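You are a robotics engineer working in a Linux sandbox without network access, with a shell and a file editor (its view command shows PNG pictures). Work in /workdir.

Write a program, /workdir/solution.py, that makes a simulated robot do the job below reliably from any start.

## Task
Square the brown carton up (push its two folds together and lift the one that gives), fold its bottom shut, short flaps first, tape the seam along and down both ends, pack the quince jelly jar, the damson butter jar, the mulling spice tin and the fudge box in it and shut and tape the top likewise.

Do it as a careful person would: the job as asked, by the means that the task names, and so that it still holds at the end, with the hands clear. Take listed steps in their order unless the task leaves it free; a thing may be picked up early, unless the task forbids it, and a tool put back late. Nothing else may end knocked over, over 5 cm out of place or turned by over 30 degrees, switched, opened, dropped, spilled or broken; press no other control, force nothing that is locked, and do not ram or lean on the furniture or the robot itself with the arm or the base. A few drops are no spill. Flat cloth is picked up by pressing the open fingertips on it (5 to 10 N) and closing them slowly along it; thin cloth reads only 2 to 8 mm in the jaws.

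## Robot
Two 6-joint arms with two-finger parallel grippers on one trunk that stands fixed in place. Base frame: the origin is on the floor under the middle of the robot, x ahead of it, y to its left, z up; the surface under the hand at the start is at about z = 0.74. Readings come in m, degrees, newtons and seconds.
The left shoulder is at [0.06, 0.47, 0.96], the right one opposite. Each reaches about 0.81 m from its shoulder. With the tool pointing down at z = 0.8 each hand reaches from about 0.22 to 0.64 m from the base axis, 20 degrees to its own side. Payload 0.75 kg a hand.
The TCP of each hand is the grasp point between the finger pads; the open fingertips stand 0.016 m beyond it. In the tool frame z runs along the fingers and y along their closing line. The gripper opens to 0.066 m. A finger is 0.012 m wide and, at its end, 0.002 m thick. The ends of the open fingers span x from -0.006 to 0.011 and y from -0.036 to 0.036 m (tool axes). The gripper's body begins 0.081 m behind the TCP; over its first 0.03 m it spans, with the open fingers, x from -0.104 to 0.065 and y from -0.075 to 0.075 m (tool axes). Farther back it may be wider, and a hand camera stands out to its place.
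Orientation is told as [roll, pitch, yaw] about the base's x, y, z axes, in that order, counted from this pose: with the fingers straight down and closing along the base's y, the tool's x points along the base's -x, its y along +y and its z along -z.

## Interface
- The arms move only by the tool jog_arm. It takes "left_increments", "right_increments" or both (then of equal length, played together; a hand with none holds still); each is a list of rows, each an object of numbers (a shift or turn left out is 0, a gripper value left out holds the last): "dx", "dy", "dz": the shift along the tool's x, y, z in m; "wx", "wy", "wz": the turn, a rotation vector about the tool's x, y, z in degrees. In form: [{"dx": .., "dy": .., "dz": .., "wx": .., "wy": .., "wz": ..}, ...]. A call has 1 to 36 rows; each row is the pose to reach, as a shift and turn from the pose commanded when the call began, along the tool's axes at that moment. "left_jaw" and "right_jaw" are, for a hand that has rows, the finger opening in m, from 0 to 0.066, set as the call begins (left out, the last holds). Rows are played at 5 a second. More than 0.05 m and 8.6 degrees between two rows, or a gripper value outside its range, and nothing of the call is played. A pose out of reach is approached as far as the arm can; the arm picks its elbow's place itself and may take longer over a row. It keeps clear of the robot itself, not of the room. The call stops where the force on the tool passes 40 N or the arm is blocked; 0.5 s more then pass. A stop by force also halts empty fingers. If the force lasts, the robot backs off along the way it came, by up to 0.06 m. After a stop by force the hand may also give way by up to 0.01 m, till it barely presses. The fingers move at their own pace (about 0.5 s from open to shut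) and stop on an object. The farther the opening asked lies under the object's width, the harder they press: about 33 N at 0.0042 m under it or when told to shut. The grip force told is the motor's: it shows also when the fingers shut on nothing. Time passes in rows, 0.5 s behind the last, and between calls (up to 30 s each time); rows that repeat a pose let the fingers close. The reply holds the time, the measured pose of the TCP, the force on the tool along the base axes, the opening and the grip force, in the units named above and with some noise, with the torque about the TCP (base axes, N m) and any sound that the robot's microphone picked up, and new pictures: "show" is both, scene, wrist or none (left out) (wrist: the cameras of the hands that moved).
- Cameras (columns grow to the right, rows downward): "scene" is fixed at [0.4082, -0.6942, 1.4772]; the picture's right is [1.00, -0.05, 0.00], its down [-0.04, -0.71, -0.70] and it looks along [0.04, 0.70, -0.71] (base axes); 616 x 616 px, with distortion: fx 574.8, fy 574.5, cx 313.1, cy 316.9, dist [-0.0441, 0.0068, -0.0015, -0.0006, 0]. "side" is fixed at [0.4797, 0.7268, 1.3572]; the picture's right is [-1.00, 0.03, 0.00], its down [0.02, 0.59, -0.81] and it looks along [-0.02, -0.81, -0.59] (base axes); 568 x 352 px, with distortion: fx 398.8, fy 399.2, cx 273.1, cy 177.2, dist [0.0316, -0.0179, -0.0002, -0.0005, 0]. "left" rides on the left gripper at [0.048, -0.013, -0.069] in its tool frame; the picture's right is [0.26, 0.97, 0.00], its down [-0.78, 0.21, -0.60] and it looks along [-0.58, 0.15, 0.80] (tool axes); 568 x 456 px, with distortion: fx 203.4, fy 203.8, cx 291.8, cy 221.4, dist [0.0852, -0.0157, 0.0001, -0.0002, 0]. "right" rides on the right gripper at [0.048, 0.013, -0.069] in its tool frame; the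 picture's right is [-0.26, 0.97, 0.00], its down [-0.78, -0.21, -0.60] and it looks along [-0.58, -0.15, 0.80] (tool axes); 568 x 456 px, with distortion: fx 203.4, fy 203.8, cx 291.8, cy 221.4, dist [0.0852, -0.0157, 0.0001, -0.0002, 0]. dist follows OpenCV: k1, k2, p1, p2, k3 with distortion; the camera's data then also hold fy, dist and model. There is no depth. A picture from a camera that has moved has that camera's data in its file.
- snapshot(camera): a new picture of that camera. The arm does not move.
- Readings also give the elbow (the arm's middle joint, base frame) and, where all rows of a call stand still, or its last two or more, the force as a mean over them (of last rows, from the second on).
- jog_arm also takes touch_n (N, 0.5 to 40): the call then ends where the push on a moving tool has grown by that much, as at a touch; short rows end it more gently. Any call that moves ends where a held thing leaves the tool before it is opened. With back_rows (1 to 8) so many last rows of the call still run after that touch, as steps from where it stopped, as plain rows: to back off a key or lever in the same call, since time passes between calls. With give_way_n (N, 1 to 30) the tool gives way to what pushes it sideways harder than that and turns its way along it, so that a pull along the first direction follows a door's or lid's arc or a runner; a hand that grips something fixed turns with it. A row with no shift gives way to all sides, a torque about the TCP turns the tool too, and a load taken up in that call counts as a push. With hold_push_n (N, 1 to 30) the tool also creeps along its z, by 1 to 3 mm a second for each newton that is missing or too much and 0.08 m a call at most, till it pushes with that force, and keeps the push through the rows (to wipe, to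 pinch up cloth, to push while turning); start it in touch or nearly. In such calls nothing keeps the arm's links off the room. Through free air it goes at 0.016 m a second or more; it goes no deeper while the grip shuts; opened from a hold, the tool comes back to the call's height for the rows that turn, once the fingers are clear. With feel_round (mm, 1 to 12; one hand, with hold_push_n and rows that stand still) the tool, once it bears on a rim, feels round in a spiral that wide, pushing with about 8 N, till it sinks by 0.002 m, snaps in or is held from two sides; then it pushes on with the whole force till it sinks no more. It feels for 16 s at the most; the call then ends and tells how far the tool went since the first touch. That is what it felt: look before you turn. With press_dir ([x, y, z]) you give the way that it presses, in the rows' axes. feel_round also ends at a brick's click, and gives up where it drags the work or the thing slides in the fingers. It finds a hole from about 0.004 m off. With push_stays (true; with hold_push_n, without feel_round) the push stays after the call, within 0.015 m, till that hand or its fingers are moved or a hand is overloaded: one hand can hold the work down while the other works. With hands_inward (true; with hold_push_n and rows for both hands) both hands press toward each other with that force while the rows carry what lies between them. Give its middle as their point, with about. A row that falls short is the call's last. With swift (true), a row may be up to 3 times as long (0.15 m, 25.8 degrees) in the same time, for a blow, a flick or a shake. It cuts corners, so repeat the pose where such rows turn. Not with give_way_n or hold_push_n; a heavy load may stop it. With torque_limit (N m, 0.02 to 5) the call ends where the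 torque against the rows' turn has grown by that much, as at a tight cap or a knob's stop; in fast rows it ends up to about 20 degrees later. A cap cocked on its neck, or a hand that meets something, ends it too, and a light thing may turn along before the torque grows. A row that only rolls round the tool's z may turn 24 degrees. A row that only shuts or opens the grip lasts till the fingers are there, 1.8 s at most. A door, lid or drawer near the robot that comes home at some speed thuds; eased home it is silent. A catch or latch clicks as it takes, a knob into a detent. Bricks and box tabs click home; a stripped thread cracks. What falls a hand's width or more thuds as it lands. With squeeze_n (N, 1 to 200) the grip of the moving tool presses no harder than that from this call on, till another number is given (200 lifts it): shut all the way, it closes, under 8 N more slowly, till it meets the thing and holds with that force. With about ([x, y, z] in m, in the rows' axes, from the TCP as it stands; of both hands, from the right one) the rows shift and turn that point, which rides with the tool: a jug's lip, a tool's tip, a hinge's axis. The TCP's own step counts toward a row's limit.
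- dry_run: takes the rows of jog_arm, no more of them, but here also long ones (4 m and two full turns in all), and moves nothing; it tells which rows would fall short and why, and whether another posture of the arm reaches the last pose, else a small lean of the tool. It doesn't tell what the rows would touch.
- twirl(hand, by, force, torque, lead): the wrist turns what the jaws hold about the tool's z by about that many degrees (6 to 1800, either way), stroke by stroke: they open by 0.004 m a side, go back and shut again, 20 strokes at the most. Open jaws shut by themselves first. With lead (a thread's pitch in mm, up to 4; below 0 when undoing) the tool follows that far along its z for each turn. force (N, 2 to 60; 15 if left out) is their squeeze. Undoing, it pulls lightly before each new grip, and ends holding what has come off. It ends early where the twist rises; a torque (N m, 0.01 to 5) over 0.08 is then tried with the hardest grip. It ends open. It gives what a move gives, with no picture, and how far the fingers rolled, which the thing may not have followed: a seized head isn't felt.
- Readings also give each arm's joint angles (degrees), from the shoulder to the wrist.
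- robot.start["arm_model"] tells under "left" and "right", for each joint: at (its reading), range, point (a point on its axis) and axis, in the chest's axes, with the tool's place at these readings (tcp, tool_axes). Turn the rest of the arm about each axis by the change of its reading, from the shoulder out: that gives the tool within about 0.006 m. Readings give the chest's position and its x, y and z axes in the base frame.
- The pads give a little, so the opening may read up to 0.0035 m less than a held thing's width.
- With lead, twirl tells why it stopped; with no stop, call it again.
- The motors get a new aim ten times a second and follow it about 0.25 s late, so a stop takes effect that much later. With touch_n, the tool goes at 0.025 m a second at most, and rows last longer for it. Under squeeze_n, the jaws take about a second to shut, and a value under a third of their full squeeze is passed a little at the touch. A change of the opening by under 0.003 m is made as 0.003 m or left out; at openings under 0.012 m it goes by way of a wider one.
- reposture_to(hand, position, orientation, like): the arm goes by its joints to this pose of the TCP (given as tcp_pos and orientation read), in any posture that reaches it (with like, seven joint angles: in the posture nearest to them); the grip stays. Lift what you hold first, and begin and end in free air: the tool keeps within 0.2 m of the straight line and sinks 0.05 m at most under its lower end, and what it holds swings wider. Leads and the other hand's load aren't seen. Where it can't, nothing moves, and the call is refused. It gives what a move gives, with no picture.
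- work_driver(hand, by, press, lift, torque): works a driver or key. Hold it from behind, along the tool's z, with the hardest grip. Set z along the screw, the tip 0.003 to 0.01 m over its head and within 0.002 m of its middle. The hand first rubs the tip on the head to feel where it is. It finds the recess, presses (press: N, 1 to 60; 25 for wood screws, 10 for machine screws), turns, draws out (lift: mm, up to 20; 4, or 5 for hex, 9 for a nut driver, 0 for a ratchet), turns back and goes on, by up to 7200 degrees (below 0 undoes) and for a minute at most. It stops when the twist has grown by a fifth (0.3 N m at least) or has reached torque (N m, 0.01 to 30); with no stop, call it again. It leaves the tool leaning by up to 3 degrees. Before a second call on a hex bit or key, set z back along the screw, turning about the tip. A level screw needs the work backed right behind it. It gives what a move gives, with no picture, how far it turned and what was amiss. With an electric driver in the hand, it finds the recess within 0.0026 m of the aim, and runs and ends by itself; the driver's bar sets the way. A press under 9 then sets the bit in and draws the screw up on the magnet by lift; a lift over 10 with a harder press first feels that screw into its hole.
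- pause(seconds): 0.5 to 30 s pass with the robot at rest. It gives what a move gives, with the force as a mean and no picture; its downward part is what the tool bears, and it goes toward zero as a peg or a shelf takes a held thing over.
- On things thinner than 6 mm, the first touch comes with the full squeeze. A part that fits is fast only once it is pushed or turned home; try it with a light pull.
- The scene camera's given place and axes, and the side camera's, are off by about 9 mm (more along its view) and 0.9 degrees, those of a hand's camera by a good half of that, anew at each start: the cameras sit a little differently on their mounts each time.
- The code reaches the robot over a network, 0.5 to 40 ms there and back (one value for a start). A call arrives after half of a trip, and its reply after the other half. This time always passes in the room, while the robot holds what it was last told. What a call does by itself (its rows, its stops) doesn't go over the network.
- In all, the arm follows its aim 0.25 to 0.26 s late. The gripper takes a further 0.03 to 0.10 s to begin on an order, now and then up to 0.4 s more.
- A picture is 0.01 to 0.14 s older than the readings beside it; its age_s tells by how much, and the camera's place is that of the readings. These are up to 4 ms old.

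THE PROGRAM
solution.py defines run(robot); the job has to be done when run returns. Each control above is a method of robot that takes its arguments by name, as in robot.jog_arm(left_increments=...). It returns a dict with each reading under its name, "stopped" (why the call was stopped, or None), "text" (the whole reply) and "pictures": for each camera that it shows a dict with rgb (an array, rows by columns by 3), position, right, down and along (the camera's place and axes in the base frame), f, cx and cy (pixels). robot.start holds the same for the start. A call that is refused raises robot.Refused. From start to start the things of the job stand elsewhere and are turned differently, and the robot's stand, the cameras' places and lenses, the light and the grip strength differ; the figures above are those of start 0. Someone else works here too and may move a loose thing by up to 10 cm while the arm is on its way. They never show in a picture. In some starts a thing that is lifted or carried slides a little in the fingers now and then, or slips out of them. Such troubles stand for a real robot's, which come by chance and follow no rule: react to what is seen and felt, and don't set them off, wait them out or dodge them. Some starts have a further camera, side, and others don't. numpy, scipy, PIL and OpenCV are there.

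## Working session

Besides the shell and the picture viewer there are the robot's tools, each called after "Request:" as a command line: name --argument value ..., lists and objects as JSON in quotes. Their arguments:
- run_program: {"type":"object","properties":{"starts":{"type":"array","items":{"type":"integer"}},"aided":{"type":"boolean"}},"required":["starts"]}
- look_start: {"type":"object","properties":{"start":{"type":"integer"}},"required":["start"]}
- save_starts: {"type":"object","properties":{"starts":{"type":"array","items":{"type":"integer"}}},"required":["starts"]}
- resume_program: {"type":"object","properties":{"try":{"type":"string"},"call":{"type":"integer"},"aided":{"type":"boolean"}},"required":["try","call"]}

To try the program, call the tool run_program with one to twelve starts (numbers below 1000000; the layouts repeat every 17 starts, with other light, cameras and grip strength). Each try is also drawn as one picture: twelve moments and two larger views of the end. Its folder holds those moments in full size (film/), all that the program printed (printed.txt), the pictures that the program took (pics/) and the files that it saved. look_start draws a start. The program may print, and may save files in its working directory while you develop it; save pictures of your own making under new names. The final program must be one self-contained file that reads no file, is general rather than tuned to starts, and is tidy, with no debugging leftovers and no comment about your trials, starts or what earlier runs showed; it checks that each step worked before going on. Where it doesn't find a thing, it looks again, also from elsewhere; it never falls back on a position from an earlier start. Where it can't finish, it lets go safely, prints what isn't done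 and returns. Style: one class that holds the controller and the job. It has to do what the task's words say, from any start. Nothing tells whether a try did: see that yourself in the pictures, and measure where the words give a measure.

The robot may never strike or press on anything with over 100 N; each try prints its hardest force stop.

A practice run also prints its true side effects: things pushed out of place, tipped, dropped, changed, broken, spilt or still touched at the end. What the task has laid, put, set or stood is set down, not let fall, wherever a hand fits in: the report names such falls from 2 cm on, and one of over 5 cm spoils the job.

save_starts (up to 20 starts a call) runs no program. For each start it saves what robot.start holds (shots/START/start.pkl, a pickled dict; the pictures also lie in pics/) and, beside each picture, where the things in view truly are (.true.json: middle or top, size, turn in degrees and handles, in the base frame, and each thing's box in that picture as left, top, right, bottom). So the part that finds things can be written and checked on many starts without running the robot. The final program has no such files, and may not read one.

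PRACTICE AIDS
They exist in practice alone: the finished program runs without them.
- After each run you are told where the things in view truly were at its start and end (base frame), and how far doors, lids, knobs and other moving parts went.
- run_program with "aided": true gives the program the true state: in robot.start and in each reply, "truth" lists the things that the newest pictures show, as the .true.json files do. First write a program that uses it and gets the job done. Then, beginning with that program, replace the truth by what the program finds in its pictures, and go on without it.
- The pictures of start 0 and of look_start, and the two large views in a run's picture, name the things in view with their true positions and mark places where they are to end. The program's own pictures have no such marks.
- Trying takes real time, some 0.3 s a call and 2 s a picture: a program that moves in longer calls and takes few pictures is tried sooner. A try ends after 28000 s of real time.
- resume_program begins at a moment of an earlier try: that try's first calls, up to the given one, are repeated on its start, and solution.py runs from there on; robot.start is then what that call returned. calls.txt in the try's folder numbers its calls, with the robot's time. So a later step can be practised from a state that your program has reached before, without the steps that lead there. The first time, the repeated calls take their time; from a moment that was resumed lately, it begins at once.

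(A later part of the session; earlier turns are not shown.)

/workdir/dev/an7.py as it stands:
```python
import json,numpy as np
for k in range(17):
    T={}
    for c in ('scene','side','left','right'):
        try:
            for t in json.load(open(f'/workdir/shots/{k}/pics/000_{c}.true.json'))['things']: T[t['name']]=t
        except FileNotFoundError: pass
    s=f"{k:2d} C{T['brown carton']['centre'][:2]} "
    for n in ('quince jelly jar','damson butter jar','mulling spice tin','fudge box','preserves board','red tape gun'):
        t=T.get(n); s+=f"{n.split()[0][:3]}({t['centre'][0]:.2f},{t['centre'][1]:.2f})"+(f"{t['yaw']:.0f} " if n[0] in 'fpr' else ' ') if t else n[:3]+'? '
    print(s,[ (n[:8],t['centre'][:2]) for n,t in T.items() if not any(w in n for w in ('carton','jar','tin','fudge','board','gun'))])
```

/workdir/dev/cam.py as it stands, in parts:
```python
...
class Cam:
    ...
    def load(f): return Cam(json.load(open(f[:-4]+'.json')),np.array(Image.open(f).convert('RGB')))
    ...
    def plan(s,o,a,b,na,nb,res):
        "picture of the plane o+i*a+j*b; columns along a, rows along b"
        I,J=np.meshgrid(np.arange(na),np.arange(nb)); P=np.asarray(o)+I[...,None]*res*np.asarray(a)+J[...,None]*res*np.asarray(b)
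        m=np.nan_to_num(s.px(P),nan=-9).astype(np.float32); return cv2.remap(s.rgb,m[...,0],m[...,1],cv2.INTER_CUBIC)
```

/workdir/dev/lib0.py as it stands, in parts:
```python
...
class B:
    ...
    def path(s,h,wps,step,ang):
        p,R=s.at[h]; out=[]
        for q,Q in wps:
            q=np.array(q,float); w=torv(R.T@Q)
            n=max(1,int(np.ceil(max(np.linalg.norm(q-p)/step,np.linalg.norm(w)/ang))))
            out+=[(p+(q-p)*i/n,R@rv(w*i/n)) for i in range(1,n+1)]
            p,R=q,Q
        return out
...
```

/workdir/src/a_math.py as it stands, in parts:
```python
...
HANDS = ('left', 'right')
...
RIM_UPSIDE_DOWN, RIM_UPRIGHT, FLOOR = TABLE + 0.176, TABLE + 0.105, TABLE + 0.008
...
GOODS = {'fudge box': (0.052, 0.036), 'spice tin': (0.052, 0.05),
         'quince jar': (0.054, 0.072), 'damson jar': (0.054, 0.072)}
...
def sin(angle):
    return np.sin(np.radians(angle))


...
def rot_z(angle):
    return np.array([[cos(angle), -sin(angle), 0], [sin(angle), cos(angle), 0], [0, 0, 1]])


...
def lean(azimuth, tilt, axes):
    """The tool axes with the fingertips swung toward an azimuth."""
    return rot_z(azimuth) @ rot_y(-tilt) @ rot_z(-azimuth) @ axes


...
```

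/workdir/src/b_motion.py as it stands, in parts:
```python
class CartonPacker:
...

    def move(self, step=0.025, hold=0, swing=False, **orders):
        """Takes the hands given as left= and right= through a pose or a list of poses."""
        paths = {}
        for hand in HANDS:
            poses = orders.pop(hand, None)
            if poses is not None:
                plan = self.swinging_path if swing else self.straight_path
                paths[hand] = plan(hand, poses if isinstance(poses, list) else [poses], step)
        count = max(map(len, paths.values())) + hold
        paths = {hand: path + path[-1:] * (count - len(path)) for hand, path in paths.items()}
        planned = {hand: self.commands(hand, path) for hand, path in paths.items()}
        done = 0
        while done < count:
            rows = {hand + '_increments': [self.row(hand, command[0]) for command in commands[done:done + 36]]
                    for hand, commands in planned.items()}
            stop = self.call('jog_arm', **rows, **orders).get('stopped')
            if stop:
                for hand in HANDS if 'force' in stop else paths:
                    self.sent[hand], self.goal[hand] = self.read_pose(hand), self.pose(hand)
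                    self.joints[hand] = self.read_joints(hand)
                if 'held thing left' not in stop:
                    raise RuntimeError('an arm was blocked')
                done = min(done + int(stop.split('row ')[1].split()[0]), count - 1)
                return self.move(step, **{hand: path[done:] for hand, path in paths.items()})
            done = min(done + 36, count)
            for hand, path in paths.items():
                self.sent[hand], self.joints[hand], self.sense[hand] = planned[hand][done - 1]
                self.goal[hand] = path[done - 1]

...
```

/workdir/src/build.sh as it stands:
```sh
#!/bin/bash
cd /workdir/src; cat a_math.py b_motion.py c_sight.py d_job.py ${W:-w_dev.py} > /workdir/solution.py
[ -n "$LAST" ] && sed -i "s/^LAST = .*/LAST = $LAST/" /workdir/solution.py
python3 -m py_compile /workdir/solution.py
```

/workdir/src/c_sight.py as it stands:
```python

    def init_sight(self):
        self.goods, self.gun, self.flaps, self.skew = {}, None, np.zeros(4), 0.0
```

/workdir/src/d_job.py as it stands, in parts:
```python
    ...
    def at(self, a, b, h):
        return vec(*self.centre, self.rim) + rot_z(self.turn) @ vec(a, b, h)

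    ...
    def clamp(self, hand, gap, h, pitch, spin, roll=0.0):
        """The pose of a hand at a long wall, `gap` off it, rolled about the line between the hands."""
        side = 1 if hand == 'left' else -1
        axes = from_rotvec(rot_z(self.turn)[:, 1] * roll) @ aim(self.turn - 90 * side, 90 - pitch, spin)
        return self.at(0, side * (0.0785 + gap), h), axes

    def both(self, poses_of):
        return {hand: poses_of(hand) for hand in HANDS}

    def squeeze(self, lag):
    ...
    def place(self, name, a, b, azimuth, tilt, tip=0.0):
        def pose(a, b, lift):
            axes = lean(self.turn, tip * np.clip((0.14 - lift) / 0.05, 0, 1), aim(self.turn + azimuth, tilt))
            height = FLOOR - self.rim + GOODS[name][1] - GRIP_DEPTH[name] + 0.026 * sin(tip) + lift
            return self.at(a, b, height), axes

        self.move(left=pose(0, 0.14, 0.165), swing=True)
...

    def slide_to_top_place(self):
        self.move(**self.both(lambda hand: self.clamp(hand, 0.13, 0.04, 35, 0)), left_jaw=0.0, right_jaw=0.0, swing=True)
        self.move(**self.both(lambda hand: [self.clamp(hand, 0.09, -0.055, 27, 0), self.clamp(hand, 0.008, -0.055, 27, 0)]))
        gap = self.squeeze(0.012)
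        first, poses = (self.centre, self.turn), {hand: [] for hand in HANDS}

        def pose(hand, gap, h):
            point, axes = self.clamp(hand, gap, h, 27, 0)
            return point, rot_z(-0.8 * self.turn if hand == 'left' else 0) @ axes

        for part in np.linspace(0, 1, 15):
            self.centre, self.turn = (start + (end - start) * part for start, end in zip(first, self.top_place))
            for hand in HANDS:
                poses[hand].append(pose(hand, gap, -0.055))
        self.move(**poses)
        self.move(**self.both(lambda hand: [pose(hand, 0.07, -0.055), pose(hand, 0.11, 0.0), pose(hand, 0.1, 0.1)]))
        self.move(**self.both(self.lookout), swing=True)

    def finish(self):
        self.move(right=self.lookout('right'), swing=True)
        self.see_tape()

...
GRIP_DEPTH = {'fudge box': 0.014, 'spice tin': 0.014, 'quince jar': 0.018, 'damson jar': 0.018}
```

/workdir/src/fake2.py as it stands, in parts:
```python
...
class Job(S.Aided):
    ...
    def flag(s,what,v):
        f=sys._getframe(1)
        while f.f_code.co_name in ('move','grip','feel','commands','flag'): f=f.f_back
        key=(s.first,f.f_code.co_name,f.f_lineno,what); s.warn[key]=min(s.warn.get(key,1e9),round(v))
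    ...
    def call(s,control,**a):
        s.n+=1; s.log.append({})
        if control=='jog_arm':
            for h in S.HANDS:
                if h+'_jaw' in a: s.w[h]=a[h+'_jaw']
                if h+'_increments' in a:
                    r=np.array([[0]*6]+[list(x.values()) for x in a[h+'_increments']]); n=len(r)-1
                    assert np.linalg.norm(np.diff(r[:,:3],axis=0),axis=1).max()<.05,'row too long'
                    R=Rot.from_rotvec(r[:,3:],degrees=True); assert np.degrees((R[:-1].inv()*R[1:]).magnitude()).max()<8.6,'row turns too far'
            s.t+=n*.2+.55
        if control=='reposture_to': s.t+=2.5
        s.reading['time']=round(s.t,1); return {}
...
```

```bash
cd /workdir/src; sed -i "s/assert np.linalg.norm(np.diff(r\[:,:3\],axis=0),axis=1).max()<.05,'row too long'/assert np.linalg.norm(np.diff(r[:,:3],axis=0),axis=1).max()<.05,'row too long '+str(np.linalg.norm(np.diff(r[:,:3],axis=0),axis=1))+str(s.joints[h])/" fake2.py; python3 fake2.py 0 4; grep -n "" ../solution.py | sed -n 673p
```

```text
0 FAIL step 7 row too long [0.052 0.023 0.019 0.021 0.021 0.024 0.024 0.023 0.02  0.021 0.021 0.021][ 59.485  55.268  54.593 -16.62   50.251 -24.228] [('pack_fudge', 680), ('place', 673)]
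4 FAIL step 7 row too long [0.052 0.023 0.019 0.021 0.021 0.024 0.023 0.023 0.02  0.021 0.021 0.021][ 63.577  55.448  54.234 -18.178  51.573 -19.563] [('pack_fudge', 680), ('place', 673)]

1 raise_walls 356 left fast joint : 4:-17
2 stand_up 375 right platform : 4:18
2 stand_up 376 right platform : 4:4
2 stand_up 377 right platform : 4:18
3 fold_long_flaps 458 hands : 0:24 4:24
3 fold_long_flaps 467 right fast joint : 0:-16 4:-16
3 fold_short_flaps 429 hands : 0:20 4:20
3 twist_left_flap_in 442 hands : 0:27 4:27
3 twist_left_flap_in 443 hands : 0:25 4:25
4 put_gun_back 523 right limit q6 : 0:3
4 put_gun_back 524 right limit q6 : 0:3
4 put_gun_back 526 right limit q6 : 0:5
4 put_gun_back 527 right limit q6 : 0:5
4 take_gun 510 right limit q6 : 0:5
4 take_gun 513 right limit q6 : 0:5
4 take_gun 514 right limit q6 : 0:5
4 take_gun 515 right limit q6 : 0:5
4 take_gun 518 right limit q6 : 0:3
4 take_gun 519 right limit q6 : 0:3
4 tape_seam 532 right limit q6 : 0:3
4 tape_seam 533 right limit q6 : 0:3
5 turn_over 584 right limit q6 : 0:5
673:        self.move(left=[pose(a, b, 0.05), pose(a * 0.6, b * 0.4 + 0.01, 0.105), pose(a * 0.3, 0.06, 0.145), pose(0, 0.14, 0.165)])
```

```bash
cd /workdir/src; python3 - <<'E'
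import re
s=open('b_motion.py').read()
old=s[s.index("    def move(self"):s.index("        done = 0\n")]
new='''    def plan(self, targets, step, hold, swing):
        """Paths of equal length for the hands and their commands, in rows that are short enough."""
        draw = self.swinging_path if swing else self.straight_path
        paths = {hand: draw(hand, poses if isinstance(poses, list) else [poses], step) for hand, poses in targets.items()}
        count = max(map(len, paths.values())) + hold
        paths = {hand: path + path[-1:] * (count - len(path)) for hand, path in paths.items()}
        planned = {hand: self.commands(hand, path) for hand, path in paths.items()}
        longest = max(np.linalg.norm(np.diff([self.sent[hand][0]] + [command[0][0] for command in commands], axis=0), axis=1).max()
                      for hand, commands in planned.items())
        return self.plan(targets, 0.75 * step, hold, swing) if longest > 0.046 and step > 0.008 else (paths, planned, count)

    def move(self, step=0.028, hold=0, swing=False, left=None, right=None, **orders):
        """Takes the hands through a pose or a list of poses."""
        targets = {hand: poses for hand, poses in zip(HANDS, (left, right)) if poses is not None}
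        paths, planned, count = self.plan(targets, step, hold, swing)
'''
s=s.replace(old,new); open('b_motion.py','w').write(s)
E
sed -i "s/('move','grip','feel','commands','flag')/('move','grip','feel','commands','flag','plan','<dictcomp>')/" fake2.py; bash build.sh; python3 fake2.py 2>&1 | awk 'NR<=18 || $1>=5' | tail -80
```

```text
0 FAIL step 10 left [ 0.33  -0.028  0.907] z[-0.174 -0.    -0.985] q=None [('pack_damson', 696), ('place', 674), ('plan', 225)]
1 FAIL step 10 left [ 0.295 -0.048  0.907] z[-0.174 -0.    -0.985] q=None [('pack_damson', 696), ('place', 674), ('plan', 225)]
2 FAIL step 10 left [ 0.33  -0.028  0.907] z[-0.174 -0.    -0.985] q=None [('pack_damson', 696), ('place', 674), ('plan', 225)]
3 FAIL step 10 left [ 0.295 -0.048  0.907] z[-0.174 -0.    -0.985] q=None [('pack_damson', 696), ('place', 674), ('plan', 225)]
4 FAIL step 10 left [ 0.295 -0.048  0.907] z[-0.174 -0.    -0.985] q=None [('pack_damson', 696), ('place', 674), ('plan', 225)]
5 FAIL step 10 left [ 0.295 -0.048  0.907] z[-0.174 -0.    -0.985] q=None [('pack_damson', 696), ('place', 674), ('plan', 225)]
6 FAIL step 10 left [ 0.295 -0.048  0.907] z[-0.174 -0.    -0.985] q=None [('pack_damson', 696), ('place', 674), ('plan', 225)]
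7 FAIL step 10 left [ 0.33  -0.028  0.907] z[-0.174 -0.    -0.985] q=None [('pack_damson', 696), ('place', 674), ('plan', 225)]
8 FAIL step 10 left [ 0.295 -0.048  0.907] z[-0.174 -0.    -0.985] q=None [('pack_damson', 696), ('place', 674), ('plan', 225)]
9 FAIL step 10 left [ 0.295 -0.048  0.907] z[-0.174 -0.    -0.985] q=None [('pack_damson', 696), ('place', 674), ('plan', 225)]
10 FAIL step 10 left [ 0.295 -0.048  0.907] z[-0.174 -0.    -0.985] q=None [('pack_damson', 696), ('place', 674), ('plan', 225)]
11 FAIL step 10 left [ 0.295 -0.048  0.907] z[-0.174 -0.    -0.985] q=None [('pack_damson', 696), ('place', 674), ('plan', 225)]
12 FAIL step 10 left [ 0.295 -0.048  0.907] z[-0.174 -0.    -0.985] q=None [('pack_damson', 696), ('place', 674), ('plan', 225)]
13 FAIL step 10 left [ 0.295 -0.048  0.907] z[-0.174 -0.    -0.985] q=None [('pack_damson', 696), ('place', 674), ('plan', 225)]
14 FAIL step 10 left [ 0.33  -0.028  0.907] z[-0.174 -0.    -0.985] q=None [('pack_damson', 696), ('place', 674), ('plan', 225)]
15 FAIL step 10 left [ 0.295 -0.048  0.907] z[-0.174 -0.    -0.985] q=None [('pack_damson', 696), ('place', 674), ('plan', 225)]
16 FAIL step 10 left [ 0.295 -0.048  0.907] z[-0.174 -0.    -0.985] q=None [('pack_damson', 696), ('place', 674), ('plan', 225)]

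5 turn_over 588 right limit q6 : 6 layouts, worst (0, 5)
7 pick 635 left platform : 6:9
7 pick 636 left platform : 6:9
8 pick 635 left leaflet : 15:6
8 pick 635 left quince jar : 7 layouts, worst (11, 8)
8 pick 636 left leaflet : 15:6
8 pick 636 left quince jar : 7 layouts, worst (11, 8)
8 pick 639 left leaflet : 15:14
```

```bash
cd /workdir/dev; python3 an7.py; cat an8.py | head -50; python3 -c "
import json
for t in json.load(open('/workdir/shots/0/pics/000_scene.true.json'))['things']: print(t)"
```

```text
 0 C[0.47, -0.14] qui(0.62,0.32) dam(0.61,0.23) mul(0.52,0.32) fud(0.51,0.23)-89 pre? red?  []
 1 C[0.42, -0.14] qui(0.46,0.31) dam(0.46,0.22) mul(0.36,0.31) fud(0.36,0.22)-87 pre(0.41,0.27)-90 red?  []
 2 C[0.47, -0.19] qui(0.49,0.15) dam(0.41,0.20) mul(0.54,0.24) fud(0.46,0.28)151 pre(0.47,0.22)148 red?  []
 3 C[0.37, -0.19] qui(0.37,0.18) dam(0.40,0.27) mul(0.47,0.16) fud(0.49,0.25)79 pre(0.43,0.22)76 red?  []
 4 C[0.37, -0.04] qui(0.45,0.36) dam(0.45,0.27) mul(0.35,0.35) fud(0.35,0.26)-82 pre(0.40,0.31)-85 red?  []
 5 C[0.42, -0.14] qui(0.54,0.29) dam(0.52,0.20) mul(0.44,0.31) fud(0.42,0.22)-99 pre(0.48,0.25)-102 red?  []
 6 C[0.37, -0.14] qui(0.35,0.19) dam(0.26,0.18) mul(0.35,0.29) fud(0.26,0.28)-176 pre? red?  []
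 7 C[0.47, -0.09] qui(0.57,0.35) dam(0.55,0.26) mul(0.48,0.38) fud(0.45,0.29)-104 pre(0.51,0.32)-107 red?  []
 8 C[0.42, -0.14] qui(0.51,0.24) dam(0.51,0.15) mul(0.41,0.25) fud(0.41,0.16)-88 pre? red?  []
 9 C[0.37, -0.19] qui(0.33,0.15) dam(0.32,0.24) mul(0.43,0.15) fud(0.42,0.24)96 pre(0.38,0.19)93 red?  []
10 C[0.37, -0.24] qui(0.42,0.18) dam(0.38,0.11) mul(0.34,0.23) fud(0.29,0.16)-118 pre(0.35,0.17)-121 red?  []
11 C[0.42, -0.04] qui(0.42,0.30) dam(0.33,0.32) mul(0.44,0.40) fud(0.35,0.42)173 pre(0.39,0.36)170 red?  []
12 C[0.37, -0.19] qui(0.35,0.14) dam(0.34,0.23) mul(0.45,0.16) fud(0.43,0.25)104 pre(0.39,0.20)101 red?  []
13 C[0.37, -0.24] qui(0.51,0.19) dam(0.50,0.10) mul(0.41,0.20) fud(0.40,0.11)-92 pre(0.45,0.15)-95 red?  []
14 C[0.47, -0.14] qui(0.40,0.20) dam(0.40,0.29) mul(0.50,0.20) fud(0.50,0.29)91 pre(0.45,0.25)88 red?  []
15 C[0.37, -0.09] qui(0.44,0.27) dam(0.45,0.36) mul(0.54,0.26) fud(0.55,0.35)88 pre(0.50,0.31)85 red?  []
16 C[0.37, -0.19] qui(0.45,0.17) dam(0.45,0.09) mul(0.35,0.17) fud(0.35,0.09)-87 pre(0.40,0.13)-90 red?  []
from geo import *
def ev(a,b,zt,t,s,w,long,short,d=0):
    R=Ry(-s)@aim(-90,t); p=V(a,b,zt)-.016*R[:,2]
    return round(1000*clear(p+hand(w)@R.T,long,short))
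for long in (25,40,55):
    print('long',long)
    for name,As,zt,ss,bs in (('fudge',(.055,.065),.036,range(15,41,5),(-.025,-.015,0)),('tin',(-.055,-.065),.046,range(-35,-14,5),(-.035,-.02,0)),('jarR',(0,),.06,(0,),(-.04,)),('jarL',(0,),.06,(0,),(.03,))):
      for a in As:
        for b in bs:
          r=sorted([(ev(a,b,zt,t,s,.06,(long,long),(0,0)),-abs(s),-t) for t in range(0,36,5) for s in ss],reverse=True)
          print('  ',name,a,b,r[:3])
{'name': 'brown carton', 'centre': [0.47, -0.14, 0.742], 'size': [0.22, 0.101, 0.004], 'yaw': -90.0, 'tilt': 0, 'foot_top_z': [0.74, 0.743]}
{'name': 'quince jelly jar', 'centre': [0.616, 0.315, 0.784], 'size': [0.054, 0.054, 0.072], 'yaw': -86.0, 'tilt': 0, 'foot_top_z': [0.748, 0.82], 'box': [369, 185, 397, 223]}
{'name': 'brown carton inside', 'top': [0.425, -0.14, 0.818], 'size': [0.208, 0.138], 'yaw': -90.0}
{'name': 'damson butter jar', 'centre': [0.614, 0.225, 0.784], 'size': [0.054, 0.054, 0.072], 'yaw': -86.0, 'tilt': 0, 'foot_top_z': [0.748, 0.82], 'box': [373, 209, 402, 253]}
{'name': 'mulling spice tin', 'centre': [0.516, 0.318, 0.773], 'size': [0.052, 0.052, 0.05], 'yaw': -100.0, 'tilt': 0, 'foot_top_z': [0.748, 0.798], 'box': [322, 193, 349, 224]}
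{'name': 'fudge box', 'centre': [0.514, 0.228, 0.766], 'size': [0.052, 0.078, 0.036], 'yaw': -89.0, 'tilt': 0, 'foot_top_z': [0.748, 0.784], 'box': [317, 223, 359, 254]}
{'name': 'brown carton left bottom flap', 'centre': [0.385, -0.105, 0.748], 'handles': [[0.355, -0.129, 0.749]], 'moves': 'turns', 'axis': [0.0, -1.0, 0.03], 'pivot': [0.423, -0.105, 0.748], 'now': 0.0, 'shut_open': [90.0, 0.0], 'box': [250, 344, 300, 415]}
{'name': 'brown carton front bottom flap', 'centre': [0.381, -0.14, 0.742], 'handles': [[0.351, -0.104, 0.742]], 'moves': 'turns', 'axis': [0.0, 1.0, 0.0], 'pivot': [0.419, -0.14, 0.742], 'now': 0.0, 'shut_open': [90.0, 0.0], 'box': [248, 347, 298, 417]}
{'name': 'brown carton left wall', 'centre': [0.47, -0.105, 0.748], 'moves': 'turns', 'axis': [-1.0, 0.0, 0.0], 'pivot': [0.47, -0.18, 0.749], 'now': 2.0, 'shut_open': [90.0, 0.0], 'box': [296, 341, 362, 414]}
{'name': 'brown carton back bottom flap', 'centre': [0.381, -0.29, 0.751], 'handles': [[0.351, -0.326, 0.751]], 'moves': 'turns', 'axis': [0.0, -1.0, 0.0], 'pivot': [0.419, -0.29, 0.751], 'now': 0.0, 'shut_open': [90.0, 0.0], 'box': [242, 415, 303, 560]}
{'name': 'brown carton left top flap', 'centre': [0.555, -0.105, 0.748], 'handles': [[0.585, -0.105, 0.748]], 'moves': 'turns', 'axis': [0.0, 1.0, -0.03], 'pivot': [0.517, -0.105, 0.748], 'now': 0.0, 'shut_open': [90.0, 0.0], 'box': [352, 340, 411, 410]}
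{'name': 'brown carton front top flap', 'centre': [0.559, -0.14, 0.742], 'handles': [[0.589, -0.14, 0.742]], 'moves': 'turns', 'axis': [0.0, -1.0, 0.0], 'pivot': [0.521, -0.14, 0.742], 'now': 0.0, 'shut_open': [90.0, 0.0], 'box': [364, 341, 413, 412]}
{'name': 'brown carton back wall', 'centre': [0.47, -0.29, 0.751], 'moves': 'turns', 'axis': [-1.0, 0.0, 0.0], 'pivot': [0.47, -0.4, 0.749], 'now': 178.0, 'shut_open': [90.0, 0.0], 'box': [296, 410, 386, 559]}
{'name': 'brown carton right bottom flap', 'centre': [0.385, -0.325, 0.744], 'handles': [[0.355, -0.301, 0.744]], 'moves': 'turns', 'axis': [0.0, 1.0, -0.03], 'pivot': [0.423, -0.325, 0.744], 'now': -0.0, 'shut_open': [90.0, 0.0], 'box': [247, 557, 302, 561]}
{'name': 'brown carton right wall', 'centre': [0.47, -0.325, 0.744], 'moves': 'turns', 'axis': [-1.0, 0.0, 0.0], 'pivot': [0.47, -0.25, 0.743], 'now': 2.0, 'shut_open': [90.0, 0.0], 'box': [306, 555, 382, 561]}
{'name': 'brown carton back top flap', 'centre': [0.559, -0.29, 0.751], 'handles': [[0.589, -0.29, 0.751]], 'moves': 'turns', 'axis': [0.0, 1.0, 0.0], 'pivot': [0.521, -0.29, 0.751], 'now': 0.0, 'shut_open': [90.0, 0.0], 'box': [364, 410, 443, 552]}
```

View /workdir/start0/pics/000_scene.png

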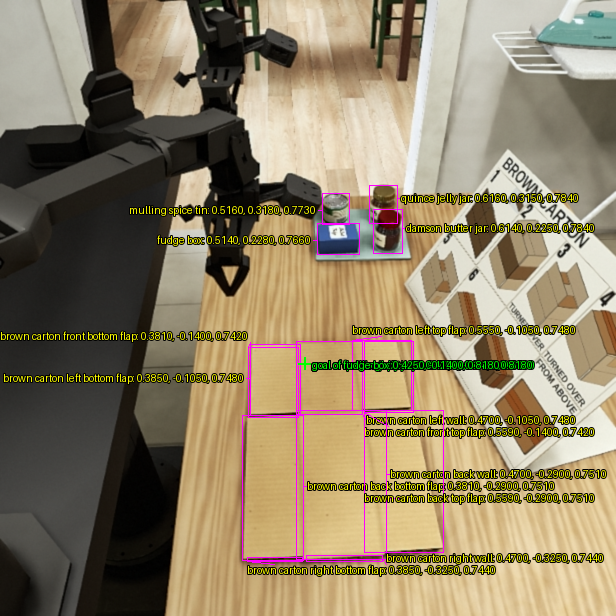

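```bash
cd /workdir/src; python3 - <<'E'
s=open('d_job.py').read()
s=s.replace("""            height = FLOOR - self.rim + GOODS[name][1] - GRIP_DEPTH[name] + 0.026 * sin(tip) + lift
            return self.at(a, b, height), axes
""","""            height = FLOOR - self.rim + GOODS[name][1] - GRIP_DEPTH[name] + 0.026 * sin(tip) + lift
            return self.at(a, b, height), lean(self.turn - 90, np.interp(lift, (0.02, 0.1), (0, 10)), axes)
""")
open('d_job.py','w').write(s)
E
bash build.sh; python3 fake2.py 2>&1 | awk 'NR<=1 || /FAIL/ || $1>=5' | tail -80
```

```text
0 FAIL step 11 right [ 0.356 -0.172  0.79 ] z[ 0.39   0.801 -0.454] q=[  30.616   31.314  141.172  144.062   56.818 -175.059] [('slide_to_top_place', 712), ('plan', 225)]
1 FAIL step 11 right [ 0.343 -0.172  0.79 ] z[ 0.356  0.817 -0.454] q=[  30.524   31.124  142.438  141.895   57.856 -175.546] [('slide_to_top_place', 712), ('plan', 225)]
2 FAIL step 11 right [ 0.356 -0.172  0.79 ] z[ 0.39   0.801 -0.454] q=[  30.616   31.314  141.172  144.062   56.818 -175.059] [('slide_to_top_place', 712), ('plan', 225)]
3 FAIL step 11 right [ 0.343 -0.172  0.79 ] z[ 0.356  0.817 -0.454] q=[  30.524   31.124  142.438  141.895   57.856 -175.546] [('slide_to_top_place', 712), ('plan', 225)]
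4 FAIL step 11 right [ 0.343 -0.172  0.79 ] z[ 0.356  0.817 -0.454] q=[  30.524   31.124  142.438  141.895   57.856 -175.546] [('slide_to_top_place', 712), ('plan', 225)]
5 FAIL step 11 right [ 0.343 -0.172  0.79 ] z[ 0.356  0.817 -0.454] q=[  30.524   31.124  142.438  141.895   57.856 -175.546] [('slide_to_top_place', 712), ('plan', 225)]
6 FAIL step 11 right [ 0.343 -0.172  0.79 ] z[ 0.356  0.817 -0.454] q=[  30.524   31.124  142.438  141.895   57.856 -175.546] [('slide_to_top_place', 712), ('plan', 225)]
7 FAIL step 11 right [ 0.356 -0.172  0.79 ] z[ 0.39   0.801 -0.454] q=[  30.616   31.314  141.172  144.062   56.818 -175.059] [('slide_to_top_place', 712), ('plan', 225)]
8 FAIL step 11 right [ 0.343 -0.172  0.79 ] z[ 0.356  0.817 -0.454] q=[  30.524   31.124  142.438  141.895   57.856 -175.546] [('slide_to_top_place', 712), ('plan', 225)]
9 FAIL step 11 right [ 0.343 -0.172  0.79 ] z[ 0.356  0.817 -0.454] q=[  30.524   31.124  142.438  141.895   57.856 -175.546] [('slide_to_top_place', 712), ('plan', 225)]
10 FAIL step 11 right [ 0.343 -0.172  0.79 ] z[ 0.356  0.817 -0.454] q=[  30.524   31.124  142.438  141.895   57.856 -175.546] [('slide_to_top_place', 712), ('plan', 225)]
11 FAIL step 11 right [ 0.343 -0.172  0.79 ] z[ 0.356  0.817 -0.454] q=[  30.524   31.124  142.438  141.895   57.856 -175.546] [('slide_to_top_place', 712), ('plan', 225)]
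12 FAIL step 11 right [ 0.343 -0.172  0.79 ] z[ 0.356  0.817 -0.454] q=[  30.524   31.124  142.438  141.895   57.856 -175.546] [('slide_to_top_place', 712), ('plan', 225)]
13 FAIL step 11 right [ 0.343 -0.172  0.79 ] z[ 0.356  0.817 -0.454] q=[  30.524   31.124  142.438  141.895   57.856 -175.546] [('slide_to_top_place', 712), ('plan', 225)]
14 FAIL step 11 right [ 0.356 -0.172  0.79 ] z[ 0.39   0.801 -0.454] q=[  30.616   31.314  141.172  144.062   56.818 -175.059] [('slide_to_top_place', 712), ('plan', 225)]
15 FAIL step 11 right [ 0.343 -0.172  0.79 ] z[ 0.356  0.817 -0.454] q=[  30.524   31.124  142.438  141.895   57.856 -175.546] [('slide_to_top_place', 712), ('plan', 225)]
16 FAIL step 11 right [ 0.343 -0.172  0.79 ] z[ 0.356  0.817 -0.454] q=[  30.524   31.124  142.438  141.895   57.856 -175.546] [('slide_to_top_place', 712), ('plan', 225)]
5 turn_over 588 right limit q6 : 6 layouts, worst (0, 5)
7 pick 635 left platform : 6:9
7 pick 636 left platform : 6:9
8 pick 635 left leaflet : 15:6
8 pick 635 left quince jar : 7 layouts, worst (11, 8)
8 pick 636 left leaflet : 15:6
8 pick 636 left quince jar : 7 layouts, worst (11, 8)
8 pick 639 left leaflet : 15:14
```

```bash
cd /workdir/src; python3 - <<'E'
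s=open('d_job.py').read()
s=s.replace("rot_z(-0.8 * self.turn if hand == 'left' else 0) @ axes","rot_z(-0.8 * self.turn) @ axes")
open('d_job.py','w').write(s)
E
bash build.sh; python3 fake2.py 2>&1 | awk 'NR<=1 || /FAIL/ || $1>=9' | cut -c1-250| tail -60
```

```text
0 FAIL step 11 right [ 0.309 -0.255  0.79 ] z[ 0.102  0.885 -0.454] q=[   6.169   30.851  144.678  100.493   62.098 -175.065] [('slide_to_top_place', 713), ('plan', 225)]
1 FAIL step 11 right [ 0.304 -0.255  0.79 ] z[ 0.102  0.885 -0.454] q=[   6.307   30.76   145.651  101.089   62.254 -176.047] [('slide_to_top_place', 713), ('plan', 225)]
2 FAIL step 11 right [ 0.309 -0.255  0.79 ] z[ 0.102  0.885 -0.454] q=[   6.169   30.851  144.678  100.493   62.098 -175.065] [('slide_to_top_place', 713), ('plan', 225)]
3 FAIL step 11 right [ 0.304 -0.255  0.79 ] z[ 0.102  0.885 -0.454] q=[   6.307   30.76   145.651  101.089   62.254 -176.047] [('slide_to_top_place', 713), ('plan', 225)]
4 FAIL step 11 right [ 0.304 -0.255  0.79 ] z[ 0.102  0.885 -0.454] q=[   6.307   30.76   145.651  101.089   62.254 -176.047] [('slide_to_top_place', 713), ('plan', 225)]
5 FAIL step 11 right [ 0.304 -0.255  0.79 ] z[ 0.102  0.885 -0.454] q=[   6.307   30.76   145.651  101.089   62.254 -176.047] [('slide_to_top_place', 713), ('plan', 225)]
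6 FAIL step 11 right [ 0.304 -0.255  0.79 ] z[ 0.102  0.885 -0.454] q=[   6.307   30.76   145.651  101.089   62.254 -176.047] [('slide_to_top_place', 713), ('plan', 225)]
7 FAIL step 11 right [ 0.309 -0.255  0.79 ] z[ 0.102  0.885 -0.454] q=[   6.169   30.851  144.678  100.493   62.098 -175.065] [('slide_to_top_place', 713), ('plan', 225)]
8 FAIL step 11 right [ 0.304 -0.255  0.79 ] z[ 0.102  0.885 -0.454] q=[   6.307   30.76   145.651  101.089   62.254 -176.047] [('slide_to_top_place', 713), ('plan', 225)]
9 FAIL step 11 right [ 0.304 -0.255  0.79 ] z[ 0.102  0.885 -0.454] q=[   6.307   30.76   145.651  101.089   62.254 -176.047] [('slide_to_top_place', 713), ('plan', 225)]
10 FAIL step 11 right [ 0.304 -0.255  0.79 ] z[ 0.102  0.885 -0.454] q=[   6.307   30.76   145.651  101.089   62.254 -176.047] [('slide_to_top_place', 713), ('plan', 225)]
11 FAIL step 11 right [ 0.304 -0.255  0.79 ] z[ 0.102  0.885 -0.454] q=[   6.307   30.76   145.651  101.089   62.254 -176.047] [('slide_to_top_place', 713), ('plan', 225)]
12 FAIL step 11 right [ 0.304 -0.255  0.79 ] z[ 0.102  0.885 -0.454] q=[   6.307   30.76   145.651  101.089   62.254 -176.047] [('slide_to_top_place', 713), ('plan', 225)]
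13 FAIL step 11 right [ 0.304 -0.255  0.79 ] z[ 0.102  0.885 -0.454] q=[   6.307   30.76   145.651  101.089   62.254 -176.047] [('slide_to_top_place', 713), ('plan', 225)]
14 FAIL step 11 right [ 0.309 -0.255  0.79 ] z[ 0.102  0.885 -0.454] q=[   6.169   30.851  144.678  100.493   62.098 -175.065] [('slide_to_top_place', 713), ('plan', 225)]
15 FAIL step 11 right [ 0.304 -0.255  0.79 ] z[ 0.102  0.885 -0.454] q=[   6.307   30.76   145.651  101.089   62.254 -176.047] [('slide_to_top_place', 713), ('plan', 225)]
16 FAIL step 11 right [ 0.304 -0.255  0.79 ] z[ 0.102  0.885 -0.454] q=[   6.307   30.76   145.651  101.089   62.254 -176.047] [('slide_to_top_place', 713), ('plan', 225)]
11 slide_to_top_place 713 left leaflet : 9 layouts, worst (3, 13)
```

```bash
cd /workdir/src; python3 - <<'E'
s=open('d_job.py').read()
old=s[s.index("    def slide_to_top_place"):s.index("    def finish")]
new='''    def slide_to_top_place(self):
        def pose(hand, gap, h, pitch=27):
            point, axes = self.clamp(hand, gap, h, pitch, 25 if hand == 'right' else 0)
            return point, rot_z(-0.6 * self.turn) @ axes

        self.move(**self.both(lambda hand: pose(hand, 0.13, 0.04, 35)), left_jaw=0.0, right_jaw=0.0, swing=True)
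        self.move(**self.both(lambda hand: [pose(hand, 0.09, -0.055), pose(hand, 0.008, -0.055)]))
        gap = self.squeeze(0.012)
        first, poses = (self.centre, self.turn), {hand: [] for hand in HANDS}
        for part in np.linspace(0, 1, 15):
            self.centre, self.turn = (start + (end - start) * part for start, end in zip(first, self.top_place))
            for hand in HANDS:
                poses[hand].append(pose(hand, gap, -0.055))
        self.move(**poses)
        self.move(**self.both(lambda hand: [pose(hand, 0.07, -0.055), pose(hand, 0.1, 0.0), pose(hand, 0.09, 0.1, 40)]))
        self.move(**self.both(self.lookout), swing=True)

'''
s=s.replace(old,new)
open('d_job.py','w').write(s)
E
bash build.sh; python3 fake2.py 0 3 15 2>&1 | awk 'NR<=1 || /FAIL/ || $1>=9' | cut -c1-250| tail -60
```

```text
0 ok 464; 3 ok 461; 15 ok 426; 
11 slide_to_top_place 712 left leaflet : 3:4 15:4
11 slide_to_top_place 712 right fast joint : 0:-15 3:-16 15:-16
11 slide_to_top_place 712 right platform : 3:18 15:18
12 fold_long_flaps 462 left fast joint : 0:-15
12 fold_long_flaps 462 left wrist straight : 0:6 3:5 15:5
12 fold_long_flaps 466 hands : 0:22 3:22 15:22
12 fold_long_flaps 469 hands : 0:17 3:17 15:17
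12 fold_long_flaps 471 right fast joint : 0:-27 3:-28 15:-28
12 fold_short_flaps 433 hands : 0:20 3:20 15:20
12 hold_seam 482 right fast joint : 0:-18 3:-16 15:-16
13 put_gun_back 527 right limit q6 : 0:3 3:6
13 put_gun_back 528 right limit q6 : 0:3 3:6
13 put_gun_back 530 right limit q6 : 0:5
13 put_gun_back 531 right limit q6 : 0:5
13 take_gun 514 right limit q6 : 0:5
13 take_gun 517 right limit q6 : 0:5
13 take_gun 518 right limit q6 : 0:5
13 take_gun 519 right limit q6 : 0:5
13 take_gun 522 right limit q6 : 0:3 3:6
13 take_gun 523 right limit q6 : 0:3 3:6
13 tape_seam 536 right limit q6 : 0:3 3:6
13 tape_seam 537 right limit q6 : 0:3 3:6
13 tape_seam 542 left fast joint : 0:-18 3:-19 15:-19
14 finish 716 right limit q6 : 0:5
```

```bash
cd /workdir/src; LAST=4 bash build.sh; tail -8 ../solution.py
```

```text
    def see_tape(self): self.shoot('tape', 'left', 'right', 'side', 'scene')


LAST = 4


def run(robot):
    Aided(robot).work()
```

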